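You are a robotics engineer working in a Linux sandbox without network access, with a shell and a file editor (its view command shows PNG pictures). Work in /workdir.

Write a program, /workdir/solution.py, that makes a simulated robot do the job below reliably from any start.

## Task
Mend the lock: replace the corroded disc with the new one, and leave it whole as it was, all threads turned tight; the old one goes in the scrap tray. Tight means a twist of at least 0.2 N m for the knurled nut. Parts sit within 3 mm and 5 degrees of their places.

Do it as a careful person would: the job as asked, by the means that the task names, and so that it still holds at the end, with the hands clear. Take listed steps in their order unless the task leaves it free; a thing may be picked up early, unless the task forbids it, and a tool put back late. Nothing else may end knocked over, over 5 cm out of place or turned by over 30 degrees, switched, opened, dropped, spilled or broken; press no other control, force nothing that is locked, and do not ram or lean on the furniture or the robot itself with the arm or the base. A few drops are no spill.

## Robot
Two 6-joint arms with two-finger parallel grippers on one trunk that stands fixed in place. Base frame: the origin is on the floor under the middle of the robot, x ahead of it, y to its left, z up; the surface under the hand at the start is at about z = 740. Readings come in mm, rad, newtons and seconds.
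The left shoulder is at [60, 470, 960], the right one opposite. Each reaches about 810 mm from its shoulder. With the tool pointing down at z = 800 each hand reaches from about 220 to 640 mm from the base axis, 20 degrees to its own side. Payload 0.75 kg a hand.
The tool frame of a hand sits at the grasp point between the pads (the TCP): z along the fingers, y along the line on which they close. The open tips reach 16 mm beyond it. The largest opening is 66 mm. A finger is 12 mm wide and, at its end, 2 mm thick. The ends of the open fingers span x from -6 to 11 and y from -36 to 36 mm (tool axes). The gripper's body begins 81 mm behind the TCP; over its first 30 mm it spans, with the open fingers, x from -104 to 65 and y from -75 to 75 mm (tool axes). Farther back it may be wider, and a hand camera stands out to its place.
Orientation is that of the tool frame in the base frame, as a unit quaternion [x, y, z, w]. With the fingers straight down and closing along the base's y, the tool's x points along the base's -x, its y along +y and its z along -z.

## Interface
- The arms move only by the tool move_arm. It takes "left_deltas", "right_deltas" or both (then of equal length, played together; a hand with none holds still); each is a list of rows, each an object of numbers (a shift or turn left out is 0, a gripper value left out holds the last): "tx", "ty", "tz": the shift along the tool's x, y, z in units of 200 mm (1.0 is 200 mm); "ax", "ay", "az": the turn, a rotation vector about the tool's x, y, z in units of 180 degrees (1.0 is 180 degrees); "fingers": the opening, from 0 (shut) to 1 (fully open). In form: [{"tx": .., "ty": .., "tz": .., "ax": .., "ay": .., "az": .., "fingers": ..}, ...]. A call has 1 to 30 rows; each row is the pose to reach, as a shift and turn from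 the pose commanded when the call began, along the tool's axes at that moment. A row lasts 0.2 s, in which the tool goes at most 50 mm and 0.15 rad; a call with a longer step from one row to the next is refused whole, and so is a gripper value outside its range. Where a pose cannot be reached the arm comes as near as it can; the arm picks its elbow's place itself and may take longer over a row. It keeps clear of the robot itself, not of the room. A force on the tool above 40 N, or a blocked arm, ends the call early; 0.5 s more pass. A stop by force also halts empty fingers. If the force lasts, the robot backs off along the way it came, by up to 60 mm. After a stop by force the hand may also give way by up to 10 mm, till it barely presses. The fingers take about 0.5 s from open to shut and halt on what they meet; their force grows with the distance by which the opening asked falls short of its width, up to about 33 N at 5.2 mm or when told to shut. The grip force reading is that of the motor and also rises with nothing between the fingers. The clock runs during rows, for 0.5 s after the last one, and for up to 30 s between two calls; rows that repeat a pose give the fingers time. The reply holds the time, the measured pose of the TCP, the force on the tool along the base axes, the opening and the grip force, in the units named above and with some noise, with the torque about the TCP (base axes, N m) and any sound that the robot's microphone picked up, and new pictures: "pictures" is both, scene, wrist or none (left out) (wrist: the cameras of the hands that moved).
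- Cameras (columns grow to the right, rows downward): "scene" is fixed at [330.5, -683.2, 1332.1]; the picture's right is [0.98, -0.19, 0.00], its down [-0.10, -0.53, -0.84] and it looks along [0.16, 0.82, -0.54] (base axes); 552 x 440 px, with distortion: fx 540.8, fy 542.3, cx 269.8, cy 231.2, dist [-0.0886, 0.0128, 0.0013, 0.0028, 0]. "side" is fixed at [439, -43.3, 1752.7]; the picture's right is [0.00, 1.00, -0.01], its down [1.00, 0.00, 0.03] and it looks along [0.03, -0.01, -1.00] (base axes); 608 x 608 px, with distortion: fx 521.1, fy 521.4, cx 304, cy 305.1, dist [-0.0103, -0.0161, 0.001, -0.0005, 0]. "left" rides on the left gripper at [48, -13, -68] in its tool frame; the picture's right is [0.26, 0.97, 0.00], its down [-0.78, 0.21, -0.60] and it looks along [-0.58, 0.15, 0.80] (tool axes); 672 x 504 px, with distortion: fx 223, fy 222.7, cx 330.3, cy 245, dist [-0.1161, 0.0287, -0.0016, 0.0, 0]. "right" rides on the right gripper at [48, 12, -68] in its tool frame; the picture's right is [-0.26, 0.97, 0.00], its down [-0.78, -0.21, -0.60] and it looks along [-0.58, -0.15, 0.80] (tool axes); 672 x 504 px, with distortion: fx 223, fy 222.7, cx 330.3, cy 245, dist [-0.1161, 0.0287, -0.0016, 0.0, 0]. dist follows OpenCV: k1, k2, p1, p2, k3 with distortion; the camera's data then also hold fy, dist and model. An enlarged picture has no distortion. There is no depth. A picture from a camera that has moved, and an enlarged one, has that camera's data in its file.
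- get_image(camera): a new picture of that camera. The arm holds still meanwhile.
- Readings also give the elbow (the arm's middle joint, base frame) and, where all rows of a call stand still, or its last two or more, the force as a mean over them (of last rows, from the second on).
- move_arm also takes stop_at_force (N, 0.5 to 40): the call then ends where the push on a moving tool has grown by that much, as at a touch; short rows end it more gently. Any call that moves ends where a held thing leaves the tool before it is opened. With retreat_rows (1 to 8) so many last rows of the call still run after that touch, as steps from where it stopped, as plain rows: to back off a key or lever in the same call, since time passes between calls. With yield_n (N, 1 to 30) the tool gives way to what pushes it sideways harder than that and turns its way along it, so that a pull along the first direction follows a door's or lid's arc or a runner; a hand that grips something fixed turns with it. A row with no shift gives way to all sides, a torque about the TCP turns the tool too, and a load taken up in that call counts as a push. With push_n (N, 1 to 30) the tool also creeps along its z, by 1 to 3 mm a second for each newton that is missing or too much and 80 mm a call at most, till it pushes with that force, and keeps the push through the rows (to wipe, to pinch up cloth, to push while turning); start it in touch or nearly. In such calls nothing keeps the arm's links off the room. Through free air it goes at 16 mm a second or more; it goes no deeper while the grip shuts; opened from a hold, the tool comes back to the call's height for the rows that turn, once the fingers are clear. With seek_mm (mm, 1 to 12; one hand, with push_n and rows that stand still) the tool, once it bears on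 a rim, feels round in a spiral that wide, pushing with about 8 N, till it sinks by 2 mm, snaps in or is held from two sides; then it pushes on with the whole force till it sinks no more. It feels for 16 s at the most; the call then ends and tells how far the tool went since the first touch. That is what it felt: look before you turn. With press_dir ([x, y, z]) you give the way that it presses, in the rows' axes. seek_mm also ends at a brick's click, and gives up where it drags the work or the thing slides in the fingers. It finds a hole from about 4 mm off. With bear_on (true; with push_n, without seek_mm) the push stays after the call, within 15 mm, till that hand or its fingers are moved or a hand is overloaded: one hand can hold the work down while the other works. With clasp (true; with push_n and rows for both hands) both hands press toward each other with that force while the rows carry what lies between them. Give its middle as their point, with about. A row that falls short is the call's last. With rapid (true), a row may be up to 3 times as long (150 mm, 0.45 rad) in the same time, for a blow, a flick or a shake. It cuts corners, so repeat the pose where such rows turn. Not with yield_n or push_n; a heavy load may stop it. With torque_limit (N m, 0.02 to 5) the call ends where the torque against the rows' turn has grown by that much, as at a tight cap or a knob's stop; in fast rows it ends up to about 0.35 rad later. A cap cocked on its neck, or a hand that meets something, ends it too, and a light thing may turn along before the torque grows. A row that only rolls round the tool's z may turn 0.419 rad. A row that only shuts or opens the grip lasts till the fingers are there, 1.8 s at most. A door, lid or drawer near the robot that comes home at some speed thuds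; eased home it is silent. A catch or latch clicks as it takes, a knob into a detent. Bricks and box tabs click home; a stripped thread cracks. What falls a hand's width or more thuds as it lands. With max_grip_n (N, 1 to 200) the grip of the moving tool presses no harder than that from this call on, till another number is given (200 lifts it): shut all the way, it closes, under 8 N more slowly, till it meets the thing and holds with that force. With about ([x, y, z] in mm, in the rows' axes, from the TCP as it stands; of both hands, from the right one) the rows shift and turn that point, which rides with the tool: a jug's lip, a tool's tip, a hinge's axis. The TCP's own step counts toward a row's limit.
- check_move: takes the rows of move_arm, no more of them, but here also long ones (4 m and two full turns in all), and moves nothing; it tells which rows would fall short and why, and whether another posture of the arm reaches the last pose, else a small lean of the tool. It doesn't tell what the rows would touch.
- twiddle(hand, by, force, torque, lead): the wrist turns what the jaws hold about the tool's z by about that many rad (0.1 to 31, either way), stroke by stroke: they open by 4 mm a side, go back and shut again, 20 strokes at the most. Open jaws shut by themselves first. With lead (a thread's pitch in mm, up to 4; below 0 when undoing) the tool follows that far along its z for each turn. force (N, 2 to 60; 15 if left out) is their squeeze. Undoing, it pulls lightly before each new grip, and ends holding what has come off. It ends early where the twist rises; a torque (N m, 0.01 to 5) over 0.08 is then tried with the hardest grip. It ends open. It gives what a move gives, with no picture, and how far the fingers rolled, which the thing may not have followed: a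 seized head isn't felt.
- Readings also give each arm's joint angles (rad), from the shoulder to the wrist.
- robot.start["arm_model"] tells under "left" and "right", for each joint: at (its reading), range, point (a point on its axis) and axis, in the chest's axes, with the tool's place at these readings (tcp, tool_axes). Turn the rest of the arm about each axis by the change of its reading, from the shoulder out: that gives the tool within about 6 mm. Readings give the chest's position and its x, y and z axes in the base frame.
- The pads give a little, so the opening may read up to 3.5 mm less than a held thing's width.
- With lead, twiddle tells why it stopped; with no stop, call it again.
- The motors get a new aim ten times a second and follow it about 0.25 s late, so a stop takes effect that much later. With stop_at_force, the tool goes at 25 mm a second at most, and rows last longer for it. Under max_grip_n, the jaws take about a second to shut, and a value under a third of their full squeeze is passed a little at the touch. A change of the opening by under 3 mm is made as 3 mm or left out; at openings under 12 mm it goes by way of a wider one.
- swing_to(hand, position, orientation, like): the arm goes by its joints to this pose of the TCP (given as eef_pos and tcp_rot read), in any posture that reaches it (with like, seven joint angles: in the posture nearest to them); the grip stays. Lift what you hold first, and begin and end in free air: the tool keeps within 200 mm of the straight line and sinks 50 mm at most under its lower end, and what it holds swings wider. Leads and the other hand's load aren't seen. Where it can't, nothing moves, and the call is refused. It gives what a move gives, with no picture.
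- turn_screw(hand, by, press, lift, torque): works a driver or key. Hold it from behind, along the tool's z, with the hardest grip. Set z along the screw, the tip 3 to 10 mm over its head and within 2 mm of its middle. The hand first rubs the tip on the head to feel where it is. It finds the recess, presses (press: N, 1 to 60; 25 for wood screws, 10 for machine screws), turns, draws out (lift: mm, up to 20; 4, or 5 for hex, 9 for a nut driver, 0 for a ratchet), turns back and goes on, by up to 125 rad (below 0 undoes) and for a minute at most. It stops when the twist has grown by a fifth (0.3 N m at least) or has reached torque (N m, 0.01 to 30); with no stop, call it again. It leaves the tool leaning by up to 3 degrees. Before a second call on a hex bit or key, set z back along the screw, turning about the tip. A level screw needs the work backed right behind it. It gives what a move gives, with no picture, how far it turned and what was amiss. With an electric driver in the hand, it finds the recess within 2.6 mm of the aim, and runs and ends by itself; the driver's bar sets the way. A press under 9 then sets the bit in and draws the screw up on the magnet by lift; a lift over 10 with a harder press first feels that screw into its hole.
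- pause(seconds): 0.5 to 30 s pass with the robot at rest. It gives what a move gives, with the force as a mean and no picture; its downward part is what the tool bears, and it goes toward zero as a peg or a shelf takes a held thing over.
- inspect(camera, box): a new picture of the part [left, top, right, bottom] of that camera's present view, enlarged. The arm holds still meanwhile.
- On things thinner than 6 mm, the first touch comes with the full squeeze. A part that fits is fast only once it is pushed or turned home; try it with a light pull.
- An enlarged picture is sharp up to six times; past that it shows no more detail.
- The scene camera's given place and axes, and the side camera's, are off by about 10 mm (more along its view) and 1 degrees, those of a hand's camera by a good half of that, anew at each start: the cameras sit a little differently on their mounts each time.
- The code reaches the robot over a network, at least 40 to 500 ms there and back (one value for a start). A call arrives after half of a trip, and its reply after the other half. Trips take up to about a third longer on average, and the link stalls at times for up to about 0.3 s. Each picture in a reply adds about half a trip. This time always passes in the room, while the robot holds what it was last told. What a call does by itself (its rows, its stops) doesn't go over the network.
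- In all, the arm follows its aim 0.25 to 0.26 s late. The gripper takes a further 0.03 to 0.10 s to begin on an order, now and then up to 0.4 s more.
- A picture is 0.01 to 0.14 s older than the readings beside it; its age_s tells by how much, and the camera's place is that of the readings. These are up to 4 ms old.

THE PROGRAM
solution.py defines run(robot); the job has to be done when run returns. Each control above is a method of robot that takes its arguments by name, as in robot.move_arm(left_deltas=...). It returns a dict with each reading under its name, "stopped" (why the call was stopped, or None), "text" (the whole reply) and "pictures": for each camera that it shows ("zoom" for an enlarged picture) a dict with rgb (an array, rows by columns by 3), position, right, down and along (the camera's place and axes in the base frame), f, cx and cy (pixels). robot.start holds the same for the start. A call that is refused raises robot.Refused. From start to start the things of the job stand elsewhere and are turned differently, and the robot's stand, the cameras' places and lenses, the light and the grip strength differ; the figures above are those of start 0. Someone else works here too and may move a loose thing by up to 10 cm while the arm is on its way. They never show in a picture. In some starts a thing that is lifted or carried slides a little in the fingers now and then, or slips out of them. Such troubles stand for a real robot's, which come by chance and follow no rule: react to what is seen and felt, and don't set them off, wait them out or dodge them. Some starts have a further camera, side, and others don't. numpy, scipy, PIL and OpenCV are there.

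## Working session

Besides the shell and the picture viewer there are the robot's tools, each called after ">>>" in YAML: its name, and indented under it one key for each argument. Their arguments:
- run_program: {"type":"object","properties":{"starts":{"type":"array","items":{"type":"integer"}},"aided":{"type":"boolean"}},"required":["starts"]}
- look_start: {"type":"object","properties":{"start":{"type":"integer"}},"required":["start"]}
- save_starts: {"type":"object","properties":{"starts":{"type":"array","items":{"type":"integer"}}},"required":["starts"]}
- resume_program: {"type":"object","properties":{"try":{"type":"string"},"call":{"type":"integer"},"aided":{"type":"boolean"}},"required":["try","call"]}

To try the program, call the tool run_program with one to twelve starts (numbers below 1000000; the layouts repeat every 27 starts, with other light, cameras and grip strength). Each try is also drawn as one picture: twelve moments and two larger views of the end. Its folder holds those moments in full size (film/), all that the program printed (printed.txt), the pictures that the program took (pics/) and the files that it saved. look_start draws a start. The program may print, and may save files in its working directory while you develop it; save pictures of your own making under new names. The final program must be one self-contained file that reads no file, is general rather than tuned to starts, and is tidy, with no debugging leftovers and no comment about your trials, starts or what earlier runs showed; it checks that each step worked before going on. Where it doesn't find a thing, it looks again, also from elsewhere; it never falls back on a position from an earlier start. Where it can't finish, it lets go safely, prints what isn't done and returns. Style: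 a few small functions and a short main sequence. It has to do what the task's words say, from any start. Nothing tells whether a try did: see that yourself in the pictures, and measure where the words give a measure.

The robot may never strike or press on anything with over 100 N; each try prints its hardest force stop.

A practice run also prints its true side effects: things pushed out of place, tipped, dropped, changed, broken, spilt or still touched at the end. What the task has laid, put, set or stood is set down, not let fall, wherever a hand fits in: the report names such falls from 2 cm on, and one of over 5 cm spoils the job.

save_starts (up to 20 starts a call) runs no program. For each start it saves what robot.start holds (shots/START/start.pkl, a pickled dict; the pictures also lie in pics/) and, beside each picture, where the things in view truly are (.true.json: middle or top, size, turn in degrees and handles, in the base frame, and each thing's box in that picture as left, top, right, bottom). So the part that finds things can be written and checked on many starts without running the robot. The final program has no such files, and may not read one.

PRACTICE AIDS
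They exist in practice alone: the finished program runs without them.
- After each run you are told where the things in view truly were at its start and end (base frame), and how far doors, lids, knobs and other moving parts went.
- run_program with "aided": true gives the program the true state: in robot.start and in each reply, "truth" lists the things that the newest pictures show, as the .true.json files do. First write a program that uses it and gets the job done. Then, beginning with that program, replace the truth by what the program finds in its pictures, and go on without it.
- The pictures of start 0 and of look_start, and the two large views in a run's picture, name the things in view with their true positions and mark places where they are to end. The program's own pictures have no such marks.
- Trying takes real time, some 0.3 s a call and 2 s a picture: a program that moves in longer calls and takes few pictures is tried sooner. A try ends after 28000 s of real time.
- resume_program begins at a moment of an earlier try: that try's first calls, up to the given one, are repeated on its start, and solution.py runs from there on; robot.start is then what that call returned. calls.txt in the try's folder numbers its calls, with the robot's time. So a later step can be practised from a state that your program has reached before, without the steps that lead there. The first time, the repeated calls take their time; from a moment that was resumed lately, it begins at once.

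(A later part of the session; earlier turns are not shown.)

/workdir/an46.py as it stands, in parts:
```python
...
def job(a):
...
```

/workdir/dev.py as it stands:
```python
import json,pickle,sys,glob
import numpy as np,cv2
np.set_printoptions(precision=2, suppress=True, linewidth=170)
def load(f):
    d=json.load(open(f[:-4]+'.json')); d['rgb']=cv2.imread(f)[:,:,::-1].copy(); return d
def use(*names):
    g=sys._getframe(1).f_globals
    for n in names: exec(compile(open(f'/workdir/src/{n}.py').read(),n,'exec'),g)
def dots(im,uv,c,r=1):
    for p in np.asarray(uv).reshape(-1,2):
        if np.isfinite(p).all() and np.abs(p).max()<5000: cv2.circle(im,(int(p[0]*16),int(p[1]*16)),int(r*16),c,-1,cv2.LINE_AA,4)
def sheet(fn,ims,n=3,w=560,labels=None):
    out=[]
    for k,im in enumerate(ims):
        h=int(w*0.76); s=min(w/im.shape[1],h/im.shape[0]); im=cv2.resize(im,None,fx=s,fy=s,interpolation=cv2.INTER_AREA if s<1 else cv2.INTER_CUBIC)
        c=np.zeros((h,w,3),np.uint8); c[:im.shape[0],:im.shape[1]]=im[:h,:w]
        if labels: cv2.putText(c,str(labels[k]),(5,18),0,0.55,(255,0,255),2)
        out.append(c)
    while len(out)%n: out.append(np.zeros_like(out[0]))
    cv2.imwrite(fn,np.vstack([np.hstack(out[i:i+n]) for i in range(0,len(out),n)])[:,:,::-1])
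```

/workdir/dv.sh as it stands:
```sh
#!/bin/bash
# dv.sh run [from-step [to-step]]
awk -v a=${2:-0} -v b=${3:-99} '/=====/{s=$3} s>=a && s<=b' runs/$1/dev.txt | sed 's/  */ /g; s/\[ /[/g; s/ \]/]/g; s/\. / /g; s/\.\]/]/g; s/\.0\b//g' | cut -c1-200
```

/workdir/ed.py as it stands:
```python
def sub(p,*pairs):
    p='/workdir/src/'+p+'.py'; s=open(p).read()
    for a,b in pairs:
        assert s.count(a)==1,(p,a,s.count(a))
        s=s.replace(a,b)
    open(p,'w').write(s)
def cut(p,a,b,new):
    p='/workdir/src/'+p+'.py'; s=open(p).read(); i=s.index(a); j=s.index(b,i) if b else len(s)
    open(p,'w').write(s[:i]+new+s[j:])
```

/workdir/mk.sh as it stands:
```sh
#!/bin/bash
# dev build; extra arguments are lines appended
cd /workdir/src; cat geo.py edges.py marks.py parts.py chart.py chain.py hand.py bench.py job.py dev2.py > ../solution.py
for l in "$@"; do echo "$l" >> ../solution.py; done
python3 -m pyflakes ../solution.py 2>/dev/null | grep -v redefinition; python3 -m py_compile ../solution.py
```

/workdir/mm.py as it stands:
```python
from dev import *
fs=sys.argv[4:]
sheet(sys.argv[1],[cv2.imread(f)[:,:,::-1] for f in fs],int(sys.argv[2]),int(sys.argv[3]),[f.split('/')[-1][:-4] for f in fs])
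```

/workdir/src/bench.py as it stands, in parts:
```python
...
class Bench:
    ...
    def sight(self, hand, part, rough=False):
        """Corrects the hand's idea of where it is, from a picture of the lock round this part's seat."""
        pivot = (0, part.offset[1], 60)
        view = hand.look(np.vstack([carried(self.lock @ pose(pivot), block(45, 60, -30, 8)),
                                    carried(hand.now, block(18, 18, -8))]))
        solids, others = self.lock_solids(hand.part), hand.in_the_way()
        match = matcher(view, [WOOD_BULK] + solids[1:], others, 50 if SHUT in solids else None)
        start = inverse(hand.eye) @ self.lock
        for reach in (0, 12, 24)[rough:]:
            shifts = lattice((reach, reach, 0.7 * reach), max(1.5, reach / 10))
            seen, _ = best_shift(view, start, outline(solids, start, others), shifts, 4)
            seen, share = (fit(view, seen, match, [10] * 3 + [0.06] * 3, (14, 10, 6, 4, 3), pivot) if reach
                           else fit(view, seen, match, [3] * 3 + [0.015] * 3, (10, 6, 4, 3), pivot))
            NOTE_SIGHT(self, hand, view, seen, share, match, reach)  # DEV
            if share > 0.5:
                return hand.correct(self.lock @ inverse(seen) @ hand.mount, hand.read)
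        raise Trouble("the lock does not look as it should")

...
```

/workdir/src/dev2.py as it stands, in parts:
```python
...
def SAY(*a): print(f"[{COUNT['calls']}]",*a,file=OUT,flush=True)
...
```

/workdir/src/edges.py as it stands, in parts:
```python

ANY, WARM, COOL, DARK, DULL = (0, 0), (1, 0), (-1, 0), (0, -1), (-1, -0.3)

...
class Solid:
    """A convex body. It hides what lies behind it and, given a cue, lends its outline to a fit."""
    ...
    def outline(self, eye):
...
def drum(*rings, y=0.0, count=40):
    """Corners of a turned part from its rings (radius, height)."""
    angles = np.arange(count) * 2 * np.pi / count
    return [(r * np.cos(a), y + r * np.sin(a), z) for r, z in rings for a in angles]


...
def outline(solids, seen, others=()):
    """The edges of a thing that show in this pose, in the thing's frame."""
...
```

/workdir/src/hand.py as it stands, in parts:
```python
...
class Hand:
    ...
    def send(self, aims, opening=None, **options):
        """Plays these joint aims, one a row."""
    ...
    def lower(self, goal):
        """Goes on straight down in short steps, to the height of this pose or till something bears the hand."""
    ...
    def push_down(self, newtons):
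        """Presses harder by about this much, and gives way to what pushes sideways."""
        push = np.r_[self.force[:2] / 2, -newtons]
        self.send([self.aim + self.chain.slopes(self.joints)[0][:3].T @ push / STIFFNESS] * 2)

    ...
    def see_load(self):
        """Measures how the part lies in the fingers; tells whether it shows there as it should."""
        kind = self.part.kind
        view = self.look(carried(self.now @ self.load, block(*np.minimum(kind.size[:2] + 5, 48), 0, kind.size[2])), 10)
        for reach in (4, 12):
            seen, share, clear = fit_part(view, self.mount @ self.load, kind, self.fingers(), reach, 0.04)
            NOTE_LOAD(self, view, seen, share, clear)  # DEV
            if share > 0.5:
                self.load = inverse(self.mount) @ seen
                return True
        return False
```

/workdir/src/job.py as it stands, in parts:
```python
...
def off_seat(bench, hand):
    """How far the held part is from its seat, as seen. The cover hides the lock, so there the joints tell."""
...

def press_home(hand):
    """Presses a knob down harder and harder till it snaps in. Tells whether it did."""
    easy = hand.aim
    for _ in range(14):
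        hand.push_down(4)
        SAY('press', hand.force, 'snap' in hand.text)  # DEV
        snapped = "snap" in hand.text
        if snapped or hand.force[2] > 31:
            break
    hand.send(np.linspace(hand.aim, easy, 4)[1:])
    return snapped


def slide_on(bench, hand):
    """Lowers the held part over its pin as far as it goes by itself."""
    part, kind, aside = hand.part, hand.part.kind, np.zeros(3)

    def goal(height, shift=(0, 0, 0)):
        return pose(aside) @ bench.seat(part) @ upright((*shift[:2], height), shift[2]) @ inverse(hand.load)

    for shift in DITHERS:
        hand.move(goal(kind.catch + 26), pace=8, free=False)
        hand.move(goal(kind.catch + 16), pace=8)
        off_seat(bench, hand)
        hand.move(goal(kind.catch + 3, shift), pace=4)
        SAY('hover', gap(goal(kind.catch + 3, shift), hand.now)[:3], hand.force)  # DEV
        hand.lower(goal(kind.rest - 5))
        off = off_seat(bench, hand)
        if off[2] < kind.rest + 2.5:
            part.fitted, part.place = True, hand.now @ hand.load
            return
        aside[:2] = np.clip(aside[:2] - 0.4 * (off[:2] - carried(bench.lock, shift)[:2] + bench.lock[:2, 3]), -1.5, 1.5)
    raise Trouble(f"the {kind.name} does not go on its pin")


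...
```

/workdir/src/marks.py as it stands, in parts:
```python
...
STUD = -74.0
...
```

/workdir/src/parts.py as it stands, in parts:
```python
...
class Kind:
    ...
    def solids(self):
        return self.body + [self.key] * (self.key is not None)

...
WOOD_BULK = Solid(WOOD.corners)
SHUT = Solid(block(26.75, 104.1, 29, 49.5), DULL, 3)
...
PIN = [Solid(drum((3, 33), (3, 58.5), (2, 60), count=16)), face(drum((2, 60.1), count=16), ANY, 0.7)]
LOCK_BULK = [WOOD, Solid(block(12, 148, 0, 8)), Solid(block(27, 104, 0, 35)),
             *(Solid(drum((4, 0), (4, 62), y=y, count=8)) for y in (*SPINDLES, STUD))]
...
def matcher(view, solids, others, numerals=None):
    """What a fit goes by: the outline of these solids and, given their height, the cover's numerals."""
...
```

```bash
cd /workdir; python3 mm.py v/a.png 4 480 runs/030_start227/d0361_*.jpg runs/030_start227/d0364_*.jpg runs/030_start227/d0365_*.jpg runs/030_start227/d0370_*.jpg runs/030_start231/d0460_*.jpg runs/030_start231/d0461_*.jpg runs/030_start231/d0809_*.jpg runs/030_start231/d0817_*.jpg 2>&1 | tail -1; ./dv.sh 030_start231 11 11 | grep -E "off seat|hover|sight" | head -24 | cut -c1-130
```

```text
TypeError: 'NoneType' object is not subscriptable
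[457] sight r 12 0.88 [-2.5 0.6 0.9] [-0.3 -3.1 -0.1]
[460] sight r 0 0.88 [0.6 -0.4 0.3] [-0.1 -0.3 -0.1]
[461] off seat [0.4 1.3 26.7] [-0 -0.2 -0.1] [1.4 1.4 0.7] T[470 -50 821] z813 y-152 t3
[462] hover [0.3 0.1 -0.8] [0.8 1 1.3]
[464] sight r 0 0.95 [1.1 -0.2 -3.5] [0.2 0 -0]
[465] off seat [1.8 2.1 8.8] [0.9 -0 -0.1] [-1.5 -1 7.2] T[470 -49 807] z799 y-152 t3
[468] sight r 0 0.88 [-1.6 0.3 3.3] [-0.1 -0.1 0]
[469] off seat [-2.1 0.5 29.8] [-0.8 -0.4 0.2] [1.2 0.7 1.1] T[468 -51 824] z817 y-152 t2
[470] hover [-0.2 -0.1 -0.7] [-0.4 -0.6 1.2]
[472] sight r 0 0.94 [1.6 -0.2 -3.5] [0.1 0 -0]
[473] off seat [0.6 1.2 8.8] [0.7 0.1 0.2] [0.2 0.9 8.7] T[469 -50 807] z799 y-152 t3
[476] sight r 0 0.87 [-1.6 -0.2 3.5] [-0.1 -0.1 0]
[477] off seat [-2.1 0.4 30.8] [-0.3 -0.1 0.2] [1.5 1.5 1.2] T[468 -51 825] z817 y-152 t3
[478] hover [0 0.1 0.4] [1 0.8 1.9]
[480] sight r 0 0.94 [1.4 0.1 -3.4] [0.1 0 -0]
[481] off seat [1.1 1.4 8.8] [0.5 0.1 0.2] [0.2 0.7 6.8] T[470 -50 807] z799 y-152 t3
[484] sight r 0 0.89 [-1.2 -0.1 3.6] [-0 -0 0]
[485] off seat [-2.5 -0 30.4] [-0.5 -0 0.3] [0.9 0.8 1.2] T[468 -51 825] z817 y-152 t3
[486] hover [-0.1 0.6 1.2] [0.8 1.1 1.8]
[488] sight r 0 0.94 [1.3 -0.2 -3.3] [0 0.1 -0]
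[489] off seat [1.9 0.3 8.8] [0.5 -0.1 -0] [0.8 0 7.1] T[471 -51 807] z799 y-152 t3
[492] sight r 0 0.87 [-1.6 0.2 3.6] [-0 -0.1 0]
[493] off seat [-3.5 -0.9 29.5] [-0.6 0.1 -0.1] [-1.5 -1.1 0.2] T[467 -52 824] z816 y-152 t3
[494] hover [0.4 0.1 0.2] [0.6 0.9 1.5]
```

View /workdir/v/a.png

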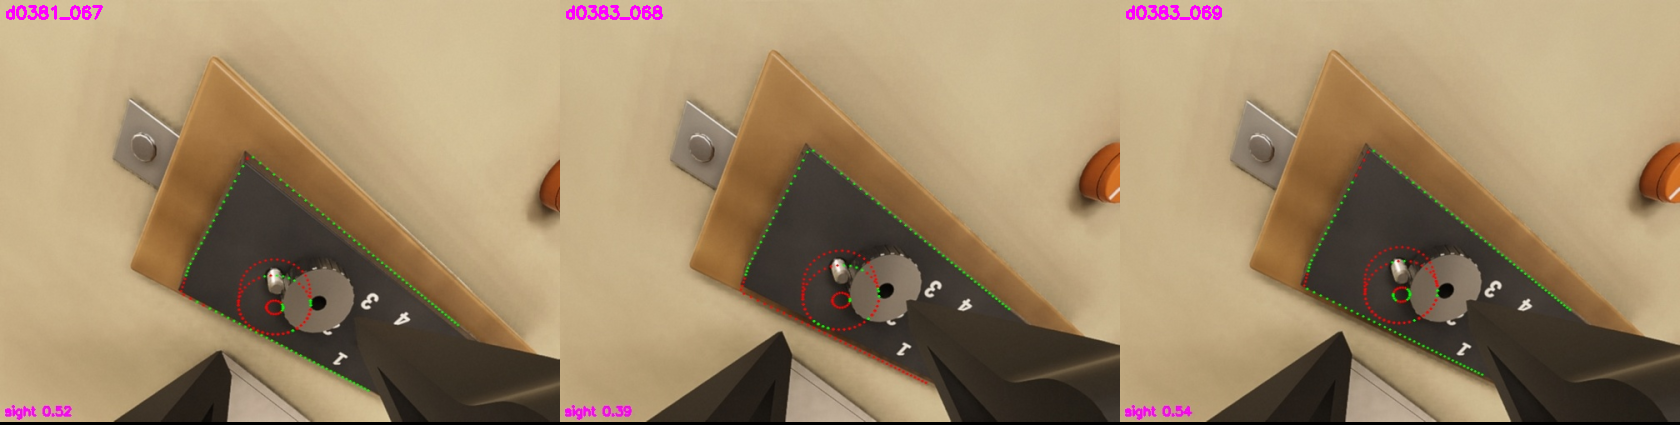

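```bash
cd /workdir; python3 mm.py v/a.png 3 600 runs/030_start227/d0361_*.jpg runs/030_start227/d0364_*.jpg runs/030_start227/d0370_*.jpg runs/030_start231/d0468_*.jpg runs/030_start231/d0472_*.jpg runs/030_start231/d0817_*.jpg
```

```text
(no output)
```

View /workdir/v/a.png

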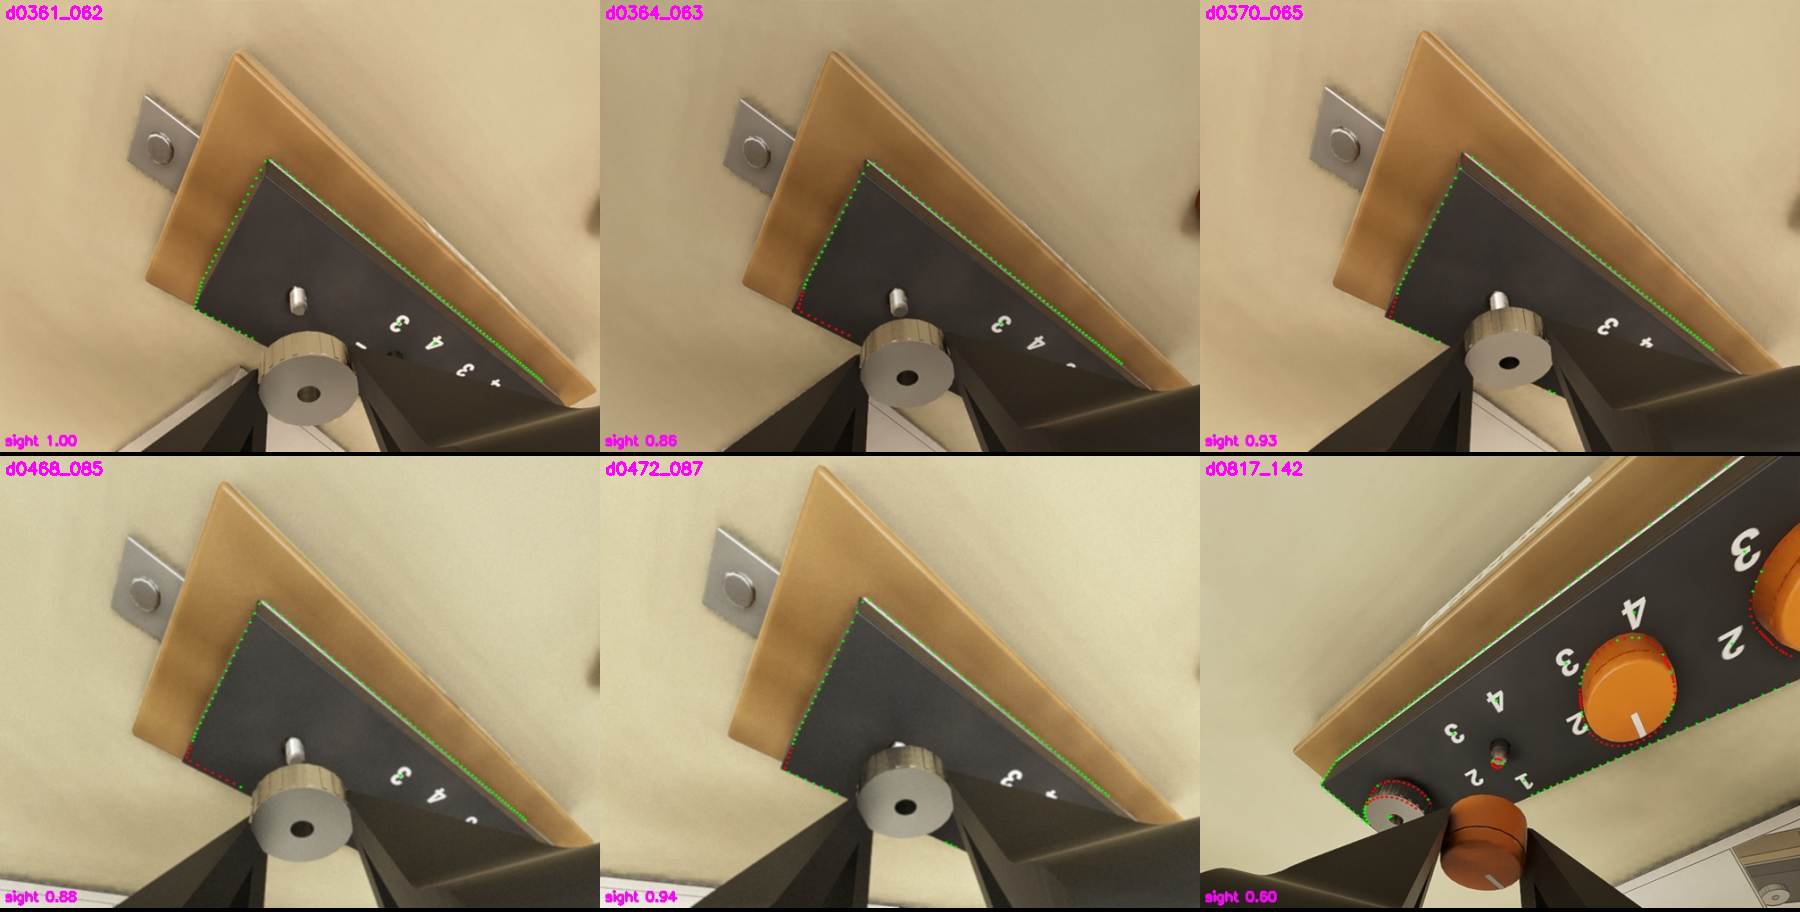

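```bash
cd /workdir; cat > var.txt <<'E'
{
 'wood':[("[WOOD_BULK] + solids[1:]","solids")],
 'wood+outline':[("[WOOD_BULK] + solids[1:]","solids+[Solid(drum((3, 49.6), (3, 58.5), (2, 60), y=STUD, count=16), (0,1), 0.6)]")],
 'wood+outline any':[("[WOOD_BULK] + solids[1:]","solids+[Solid(drum((3, 49.6), (3, 58.5), (2, 60), y=STUD, count=16), ANY, 0.6)]")],
 'wood+outline.3':[("[WOOD_BULK] + solids[1:]","solids+[Solid(drum((3, 49.6), (3, 58.5), (2, 60), y=STUD, count=16), (0,1), 0.3)]")],
 'outline':[("[WOOD_BULK] + solids[1:]","[WOOD_BULK] + solids[1:]+[Solid(drum((3, 49.6), (3, 58.5), (2, 60), y=STUD, count=16), (0,1), 0.6)]")],
}
E
time OMP_NUM_THREADS=1 python3 an46.py 030 "[(11,)]" | sed 's/  */ /g'
```

```text
(11,) wood high 21 mean [ 0. -0.47 0.59] rms [0.97 1.36 0.93] max [2.21 2.26 2.17] share 0.64
(11,) wood low 21 mean [-0.2 -0.59 0.42] rms [0.73 1.06 1.01] max [1.73 2.18 2.04] share 0.74
(11,) wood+outline high 21 mean [ 0.02 -0.41 0.53] rms [0.96 1.28 0.9 ] max [2.2 2.26 2.23] share 0.75
(11,) wood+outline low 21 mean [-0.19 -0.55 0.42] rms [0.72 1.01 0.96] max [1.73 1.99 1.81] share 0.74
(11,) wood+outline any high 21 mean [ 0.02 -0.41 0.54] rms [0.96 1.28 0.9 ] max [2.2 2.26 2.23] share 0.75
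(11,) wood+outline any low 21 mean [-0.19 -0.56 0.4 ] rms [0.73 1.04 1.01] max [1.73 2.22 2.07] share 0.74
(11,) wood+outline.3 high 21 mean [ 0.03 -0.35 0.62] rms [0.96 1.23 0.97] max [2.2 2.25 2.28] share 0.76
(11,) wood+outline.3 low 21 mean [-0.19 -0.54 0.41] rms [0.72 1. 0.96] max [1.74 2.01 1.85] share 0.74
(11,) outline high 21 mean [-1.14 -0.35 1.6 ] rms [1.85 0.93 2.2 ] max [3.68 2.63 3.81] share 0.65
(11,) outline low 21 mean [-0.67 -0.53 -0.01] rms [0.94 1.02 0.82] max [2.54 2.76 1.6 ] share 0.67
real	0m38.418s
user	1m0.570s
sys	0m7.756s
```

```bash
cd /workdir; cat > var.txt <<'E'
{ 'wood+outline':[("[WOOD_BULK] + solids[1:]","solids+[Solid(drum((3, 49.6), (3, 58.5), (2, 60), y=STUD, count=16), (0,1), 0.4)]")]}
E
cat > an47.py <<'E'
from an46 import *
import numpy as np; np.set_printoptions(precision=1,suppress=True,linewidth=200)
for r in sorted(glob.glob('/workdir/runs/030_*')):
    A=job((os.path.basename(r),11,'wood+outline')); print(r[-3:],' '.join(str(np.array(a[:4])) for a in A))
E
python3 an47.py | sed 's/  */ /g'; grep -h "off seat" runs/030_start229/dev.txt | sed -n 2,14p | sed 's/  */ /g'
```

```text
220 [ 1.2 0.7 -0.1 24.9] [ 0. 0.6 0.6 10.6] [ 0.7 1. 0.5 25.5] [-0.4 -0.4 1. 7. ]
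221 
222 [ 0.5 -1. 0.9 28.9] [ 0.6 -1.1 -0.4 5.6]
223 [-0.6 0.8 0.6 23.6] [-0.8 -0.3 0.4 6.4]
224 [ 1.4 0.6 0.5 23.5] [0.1 0.2 1.6 7.6]
225 [-0.5 1.5 1.3 28.3] [-0.1 0.3 0.5 6.5]
226 [ 0.3 0.4 -0.9 28.1] [ 0.5 -0.5 -0.7 5.3]
227 [-1. 0.3 0.3 25.3] [-1.7 -0.8 1.8 8.8]
228 [ 2.2 1. -0.3 24.7] [ 1.3 1.2 1.2 10.2] [ 2.1 1.4 -0.5 25.5] [0.7 0.9 1.1 7.1]
229 [-0.6 -0.6 0.9 23.9] [-1.1 -0.4 1.1 11.1] [-0.3 -0.5 2.2 28.2] [-0.2 -1. -0.2 9.8] [-0.2 -0.5 1.6 26.6] [-0.7 0.2 1.5 7.5]
230 [ 0.1 -0.6 -0.5 22.5] [-0.5 -0.8 0.1 9.1] [-0.5 -1.5 0.1 25.1] [ 0.3 -0.9 -1.3 4.7]
231 [-0.4 -1.3 0.5 23.5] [-0.1 -1.3 0.3 9.3] [-0.6 -1.6 0.4 27.4] [-0.2 -1.4 0.4 9.4] [-0.5 -1.9 1.2 28.2] [-0.8 -1.3 0.5 9.5] [-0.9 -2.3 1. 28. ] [-1.1 -1.1 0.5 9.5] [-0.7 -2. 0.7 26.7] [-0.3 -1.9 0.3 9.3] [-1.1 -2.3 0.8 28.8] [ 0.3 -2. -1.6 4.4]
[303] off seat [-2.4 0.9 39.5] [ 0.3 0.5 -0.2] [-3. 2.5 0.7] T[465. 50. 818.] z812.0 y-90.0 t1
[317] off seat [-0.3 0.5 0.1] [-0. -0.3 0.2] [0.1 1.4 7.6] T[467. 49. 779.] z773.0 y-90.0 t0
[340] off seat [-2.2 -0.1 27.4] [ 0.2 -0.1 -0.3] [0.7 0. 1.2] T[465. 23. 808.] z799.0 y-90.0 t0
[345] off seat [ 0.9 -0.8 12.6] [-0. -0.6 -0.1] [-3.7 4.8 8.9] T[468. 22. 794.] z784.0 y-90.0 t1
[348] off seat [-1. 0.7 28.9] [ 0.2 -0.3 -0. ] [-3.1 1.1 1.2] T[466. 23. 810.] z800.0 y-90.0 t0
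[353] off seat [ 1.2 -1.3 13.1] [-0.2 -0.8 -0.1] [-2.2 3. 9.5] T[468. 21. 794.] z785.0 y-90.0 t1
[356] off seat [-2.6 2. 26.8] [0.4 0. 0.1] [-1.6 1.2 0.7] T[465. 25. 808.] z798.0 y-90.0 t1
[365] off seat [ 0.5 -1.1 0.1] [-0.1 -0.5 0. ] [-0.9 2.4 7.5] T[467. 22. 781.] z772.0 y-90.0 t0
[401] off seat [ 1.3 -0.4 24.5] [-0.2 0.6 0.1] [0.7 1.2 1. ] T[469. -53. 820.] z813.0 y72.0 t2
[405] off seat [ 1.2 -1.7 9.3] [ 0.9 -0. -0.5] [1.3 0.9 8.2] T[469. -54. 807.] z800.0 y71.0 t1
[409] off seat [-1.1 -1.2 27.5] [-0.3 -0.7 0.2] [1.4 0.8 2. ] T[467. -53. 824.] z816.0 y72.0 t1
[415] off seat [3.7 3. 9.1] [ 1.2 -0.3 0.2] [-3.4 -2.6 5.5] T[471. -49. 807.] z800.0 y72.0 t1
[419] off seat [-1.9 -2.1 24.5] [-0.3 -0.1 0.2] [-1. -1.6 1.5] T[466. -54. 822.] z815.0 y72.0 t1
```

```bash
cd /workdir; f(){ ./dv.sh 030_start$1 $2 $2 | grep -E "off seat|hover" | head -$3 | sed 's/off seat//' | cut -c1-110; echo; }; f 229 12 27; f 225 13 21; f 220 14 21
```

```text
[568]  [0.1 -0.3 25.4] [-0.3 0.3 -5] [0.5 -0.5 0.9] T[468 94 824] z815 y-94 t2
[569] hover [-0.3 1.3 -1] [-1.1 1.1 2.2]
[573]  [-0.3 0.7 5.8] [0.8 0.9 1.1] [-0.6 1.1 7.2] T[468 94 805] z796 y-89 t2
[577]  [-0.8 -1 24.4] [-1 0 -1.2] [1.2 -0.1 1.4] T[467 93 823] z815 y-90 t1
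[578] hover [0.6 0.2 0.3] [-1.4 2.4 1.7]
[582]  [1.4 -2.1 9.4] [0.1 -0.8 0.8] [-0.7 1.1 6] T[469 92 809] z800 y-88 t0
[586]  [0.1 0.8 25.5] [-0.4 -0.5 -0.5] [-2.8 2.3 0.7] T[468 95 825] z816 y-89 t0
[587] hover [0.4 0.2 1.3] [-1.9 2.5 1.6]
[591]  [-0.5 -0.7 9.5] [0.6 0.3 1.2] [-4.4 4 6.3] T[467 93 808] z800 y-88 t1
[595]  [-1.5 2 22.8] [-0.2 -0.2 -0.7] [-0.1 0 1.7] T[466 96 822] z813 y-89 t1
[596] hover [-0.1 1.5 -1.6] [-5.1 4.4 0.2]
[600]  [2 0.6 9.4] [0.3 -0.6 0.1] [-4.3 5.2 4.3] T[470 94 808] z800 y-89 t1
[604]  [-0.8 1.4 24.6] [-0.2 -0.5 -0.5] [0.6 -0.3 1.3] T[467 95 823] z815 y-89 t1
[605] hover [-1.1 1.1 -1.9] [-5.5 4.6 1.9]
[609]  [-2.7 1.9 8.9] [0.6 1 1] [-3.8 3.6 8.3] T[465 95 809] z800 y-88 t2
[613]  [-0.4 -0.1 25] [-0.3 -0.2 -0.8] [2.2 -0.4 1.6] T[467 94 824] z815 y-89 t1
[614] hover [0.3 0.7 -0.9] [-3.3 2.3 1.1]
[618]  [-0.6 -0.5 9] [0.7 0.2 0] [-3.6 5.2 7.9] T[467 93 808] z799 y-89 t1
[622]  [-0.5 0.7 22.7] [-0.1 -0.5 -0.4] [-1.5 1.3 1.1] T[467 94 822] z813 y-89 t1
[623] hover [-1.2 0.4 -0.8] [-4.8 3.3 0.7]
[627]  [0.4 0.7 8.9] [0.8 0.2 0.6] [-7.4 5.7 6.3] T[468 94 808] z799 y-89 t1
[631]  [-0.1 0.3 24.5] [-0.3 -0.4 -0.8] [0.8 -1.1 2.1] T[468 94 823] z815 y-89 t1
[632] hover [0.9 -0.4 0.9] [-1.2 0.8 2.2]
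[637]  [0.6 -2.2 9.4] [-0 0.2 0] [-4.5 4.5 7.3] T[468 92 809] z800 y-89 t1
[641]  [-0.8 1.1 24] [-0.2 -0.4 -0.2] [0.9 -0.4 1.5] T[467 95 823] z814 y-89 t1
[642] hover [-1.2 1.7 -2.5] [-4.6 4 1.2]
[648]  [-0.2 0.8 0.8] [0.7 0.6 0.5] [-5.1 4.5 5.3] T[467 94 800] z791 y-89 t2

[664]  [-1 0.2 24.4] [-0 0.1 -0.3] [0.6 -0.9 1.3] T[465 49 825] z816 y-88 t1
[665] hover [-0.2 1.5 -0.5] [-1.4 1 0.8]
[669]  [-0.4 1.7 7.4] [1 0.9 1.3] [-1.6 1.9 7] T[466 50 808] z800 y-88 t1
[673]  [-0 0.6 25.6] [-1 -0.8 -1.1] [-0.2 -0.5 1.5] T[466 49 826] z816 y-89 t2
[674] hover [-0.2 0.4 0.8] [-5.9 5.4 0.8]
[679]  [0.5 -0.9 7.2] [1 0.1 0.9] [0.4 1.9 8.6] T[467 47 808] z799 y-88 t1
[683]  [0.4 0.3 23.5] [-0.7 -0.4 -0.9] [0 0.3 0.9] T[467 49 824] z815 y-89 t2
[684] hover [0.7 -0.1 0.9] [-5.8 4.7 0]
[689]  [0.3 -0.2 6.3] [1 0.4 0.9] [-3.6 4.2 4.8] T[467 48 807] z798 y-88 t1
[693]  [-1 -0.6 24.8] [0 -0.5 -0.5] [-0.4 0 0.6] T[465 48 826] z816 y-89 t2
[694] hover [0.4 -0.5 1.4] [-5.1 4.2 0.4]
[699]  [2.7 -2 8.1] [-0.4 0.3 0.2] [-1 1.2 5.5] T[469 46 809] z800 y-89 t2
[703]  [-1.7 -0.1 26.1] [-0.3 -1 -0.4] [0.9 -1.4 1.4] T[465 49 827] z817 y-89 t2
[704] hover [1.7 -1.6 1.3] [-4.2 4.1 1.1]
[710]  [0.5 -0.3 6.6] [-0.1 0.4 0.1] [-1.5 1.8 9.3] T[467 48 807] z798 y-89 t2
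[714]  [-1.7 0.3 26.6] [-1.4 -1 -1] [0.6 -0.9 2] T[465 49 827] z817 y-89 t3
[715] hover [0.4 -0 0.6] [-4.9 5.5 1]
[721]  [0.1 -0.6 6.7] [1.2 0.4 0.6] [-2.1 1.7 10.7] T[467 48 808] z799 y-88 t1
[725]  [-1.6 1.4 28.2] [-0.8 -0.9 -0.5] [-1.9 2.1 1.2] T[465 50 828] z819 y-89 t2
[726] hover [-1.1 0.7 -0.1] [-5.5 5.9 1.1]
[735]  [0.5 0.2 -0.6] [0.4 0.8 0.2] [-0.3 1.8 9.6] T[467 48 800] z791 y-89 t2

[647]  [1.7 -0.3 25.5] [0 -1.4 -0.4] [0.8 1 1.6] T[468 2 825] z816 y-92 t1
[648] hover [0 0 0.7] [-4.6 -4.5 0.5]
[653]  [1.4 0.2 8.4] [-0.1 -0.1 -0.3] [-6.5 -6.9 8] T[468 3 808] z799 y-92 t1
[657]  [0.2 0.2 24.3] [0.4 -0.4 0.5] [1.9 1.7 2.2] T[467 2 824] z815 y-91 t1
[658] hover [1 1 1.4] [-2.2 -3 1]
[662]  [0.7 0.3 7.5] [-0.1 -0 -0.7] [-3.2 -3.7 5.6] T[468 3 807] z798 y-92 t1
[666]  [1.2 -0.7 23.8] [0.5 0.9 0.7] [0.8 0.8 1.6] T[468 2 824] z815 y-92 t1
[667] hover [1.3 -0.2 0.3] [1.8 1.9 2.3]
[673]  [-0.6 0.1 1.3] [0.1 -0.1 -1] [2.3 1.6 6.5] T[467 2 800] z792 y-92 t1
[726]  [1 -0.5 25.8] [0.1 -1.4 -0.7] [1.3 1.3 1] T[468 2 825] z817 y-92 t1
[727] hover [-1 0 -1.8] [-6.7 -6 1.3]
[734]  [-0.3 0.5 1.6] [0.2 1 -0.7] [-6 -6.8 7.6] T[467 3 800] z792 y-92 t1
[787]  [0.9 0.6 25.6] [-0.5 -0.8 -1.7] [1.2 1.8 1.3] T[468 3 825] z817 y-93 t1
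[788] hover [-0.4 -0.4 -1.3] [-2.3 -1.9 1.6]
[792]  [1.3 0.1 8.1] [-0.1 -0.1 -0.6] [-0.8 -0.9 5.9] T[468 3 808] z799 y-92 t1
[796]  [1 -0.6 24.4] [0.1 0.8 0.1] [-0.7 0.3 0.1] T[468 2 824] z815 y-91 t1
[797] hover [0.7 0.1 1.5] [0.9 1.4 2.5]
[804]  [-0.3 0.4 1.7] [0.7 0.5 -0.2] [-0.7 -1.2 8.9] T[467 3 800] z792 y-91 t0
[857]  [0.2 0.9 26.1] [0.4 0.1 0.3] [0.8 1 2.1] T[467 3 826] z817 y-92 t1
[858] hover [0.1 -1.1 -1.5] [0.6 0.5 2.4]
[865]  [-0.3 0.5 1.6] [0.1 1.1 -0.8] [-2.3 -1.2 8.7] T[467 3 800] z791 y-92 t1
```

```bash
cd /workdir; python3 - <<'E'
from ed import *
sub('edges',("ANY, WARM, COOL, DARK, DULL = (0, 0), (1, 0), (-1, 0), (0, -1), (-1, -0.3)","ANY, WARM, COOL, DARK, BRIGHT, DULL = (0, 0), (1, 0), (-1, 0), (0, -1), (0, 1), (-1, -0.3)"))
sub('parts',("LOCK_BULK = ","BARE_STUD = Solid(drum((3, 49.6), (3, 58.5), (2, 60), y=STUD, count=16), BRIGHT, 0.5)\nLOCK_BULK = "))
sub('bench',("""        match = matcher(view, [WOOD_BULK] + solids[1:], others, 50 if SHUT in solids else None)
""","""        near = solids + [BARE_STUD] * (hand.part is part) if part is self.nut else [WOOD_BULK] + solids[1:]
        match = matcher(view, near, others, 50 if SHUT in solids else None)
"""),("""            if share > 0.5:
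                return hand.correct""","""            if share > (0.5 if reach else 0.45):
                return hand.correct"""))
cut('job',"def press_home(hand):","def slide_on(",'''def press(hand, most):
    """Presses the held part down harder and harder, up to this force, and eases off. Tells whether it snapped in."""
    easy = hand.aim
    for _ in range(most // 2):
        hand.push_down(4)
        SAY('press', hand.force, 'snap' in hand.text)  # DEV
        snapped = "snap" in hand.text
        if snapped or hand.force[2] > most:
            break
    hand.send(np.linspace(hand.aim, easy, 4)[1:])
    return snapped


''')
sub('job',("press_home(hand)","press(hand, 31)"),("""        off = off_seat(bench, hand)
        if off[2] < kind.rest + 2.5:
""","""        off = off_seat(bench, hand)
        if kind.rest + 2.5 <= off[2] < kind.catch - 0.3 and np.linalg.norm(off[:2]) < 1.8:
            press(hand, 12)
            hand.lower(goal(kind.rest - 5))
            off = off_seat(bench, hand)
        if off[2] < kind.rest + 2.5:
"""))
E
./mk.sh; mkdir -p bak/src_033; cp src/{geo,edges,marks,parts,chart,chain,hand,bench,job,dev2}.py bak/src_033; python3 -c "print([(s,s%27) for s in (248,259,251,255,262,265,249,250,252,253,254,256)])"
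```

```text
[(248, 5), (259, 16), (251, 8), (255, 12), (262, 19), (265, 22), (249, 6), (250, 7), (252, 9), (253, 10), (254, 11), (256, 13)]
```

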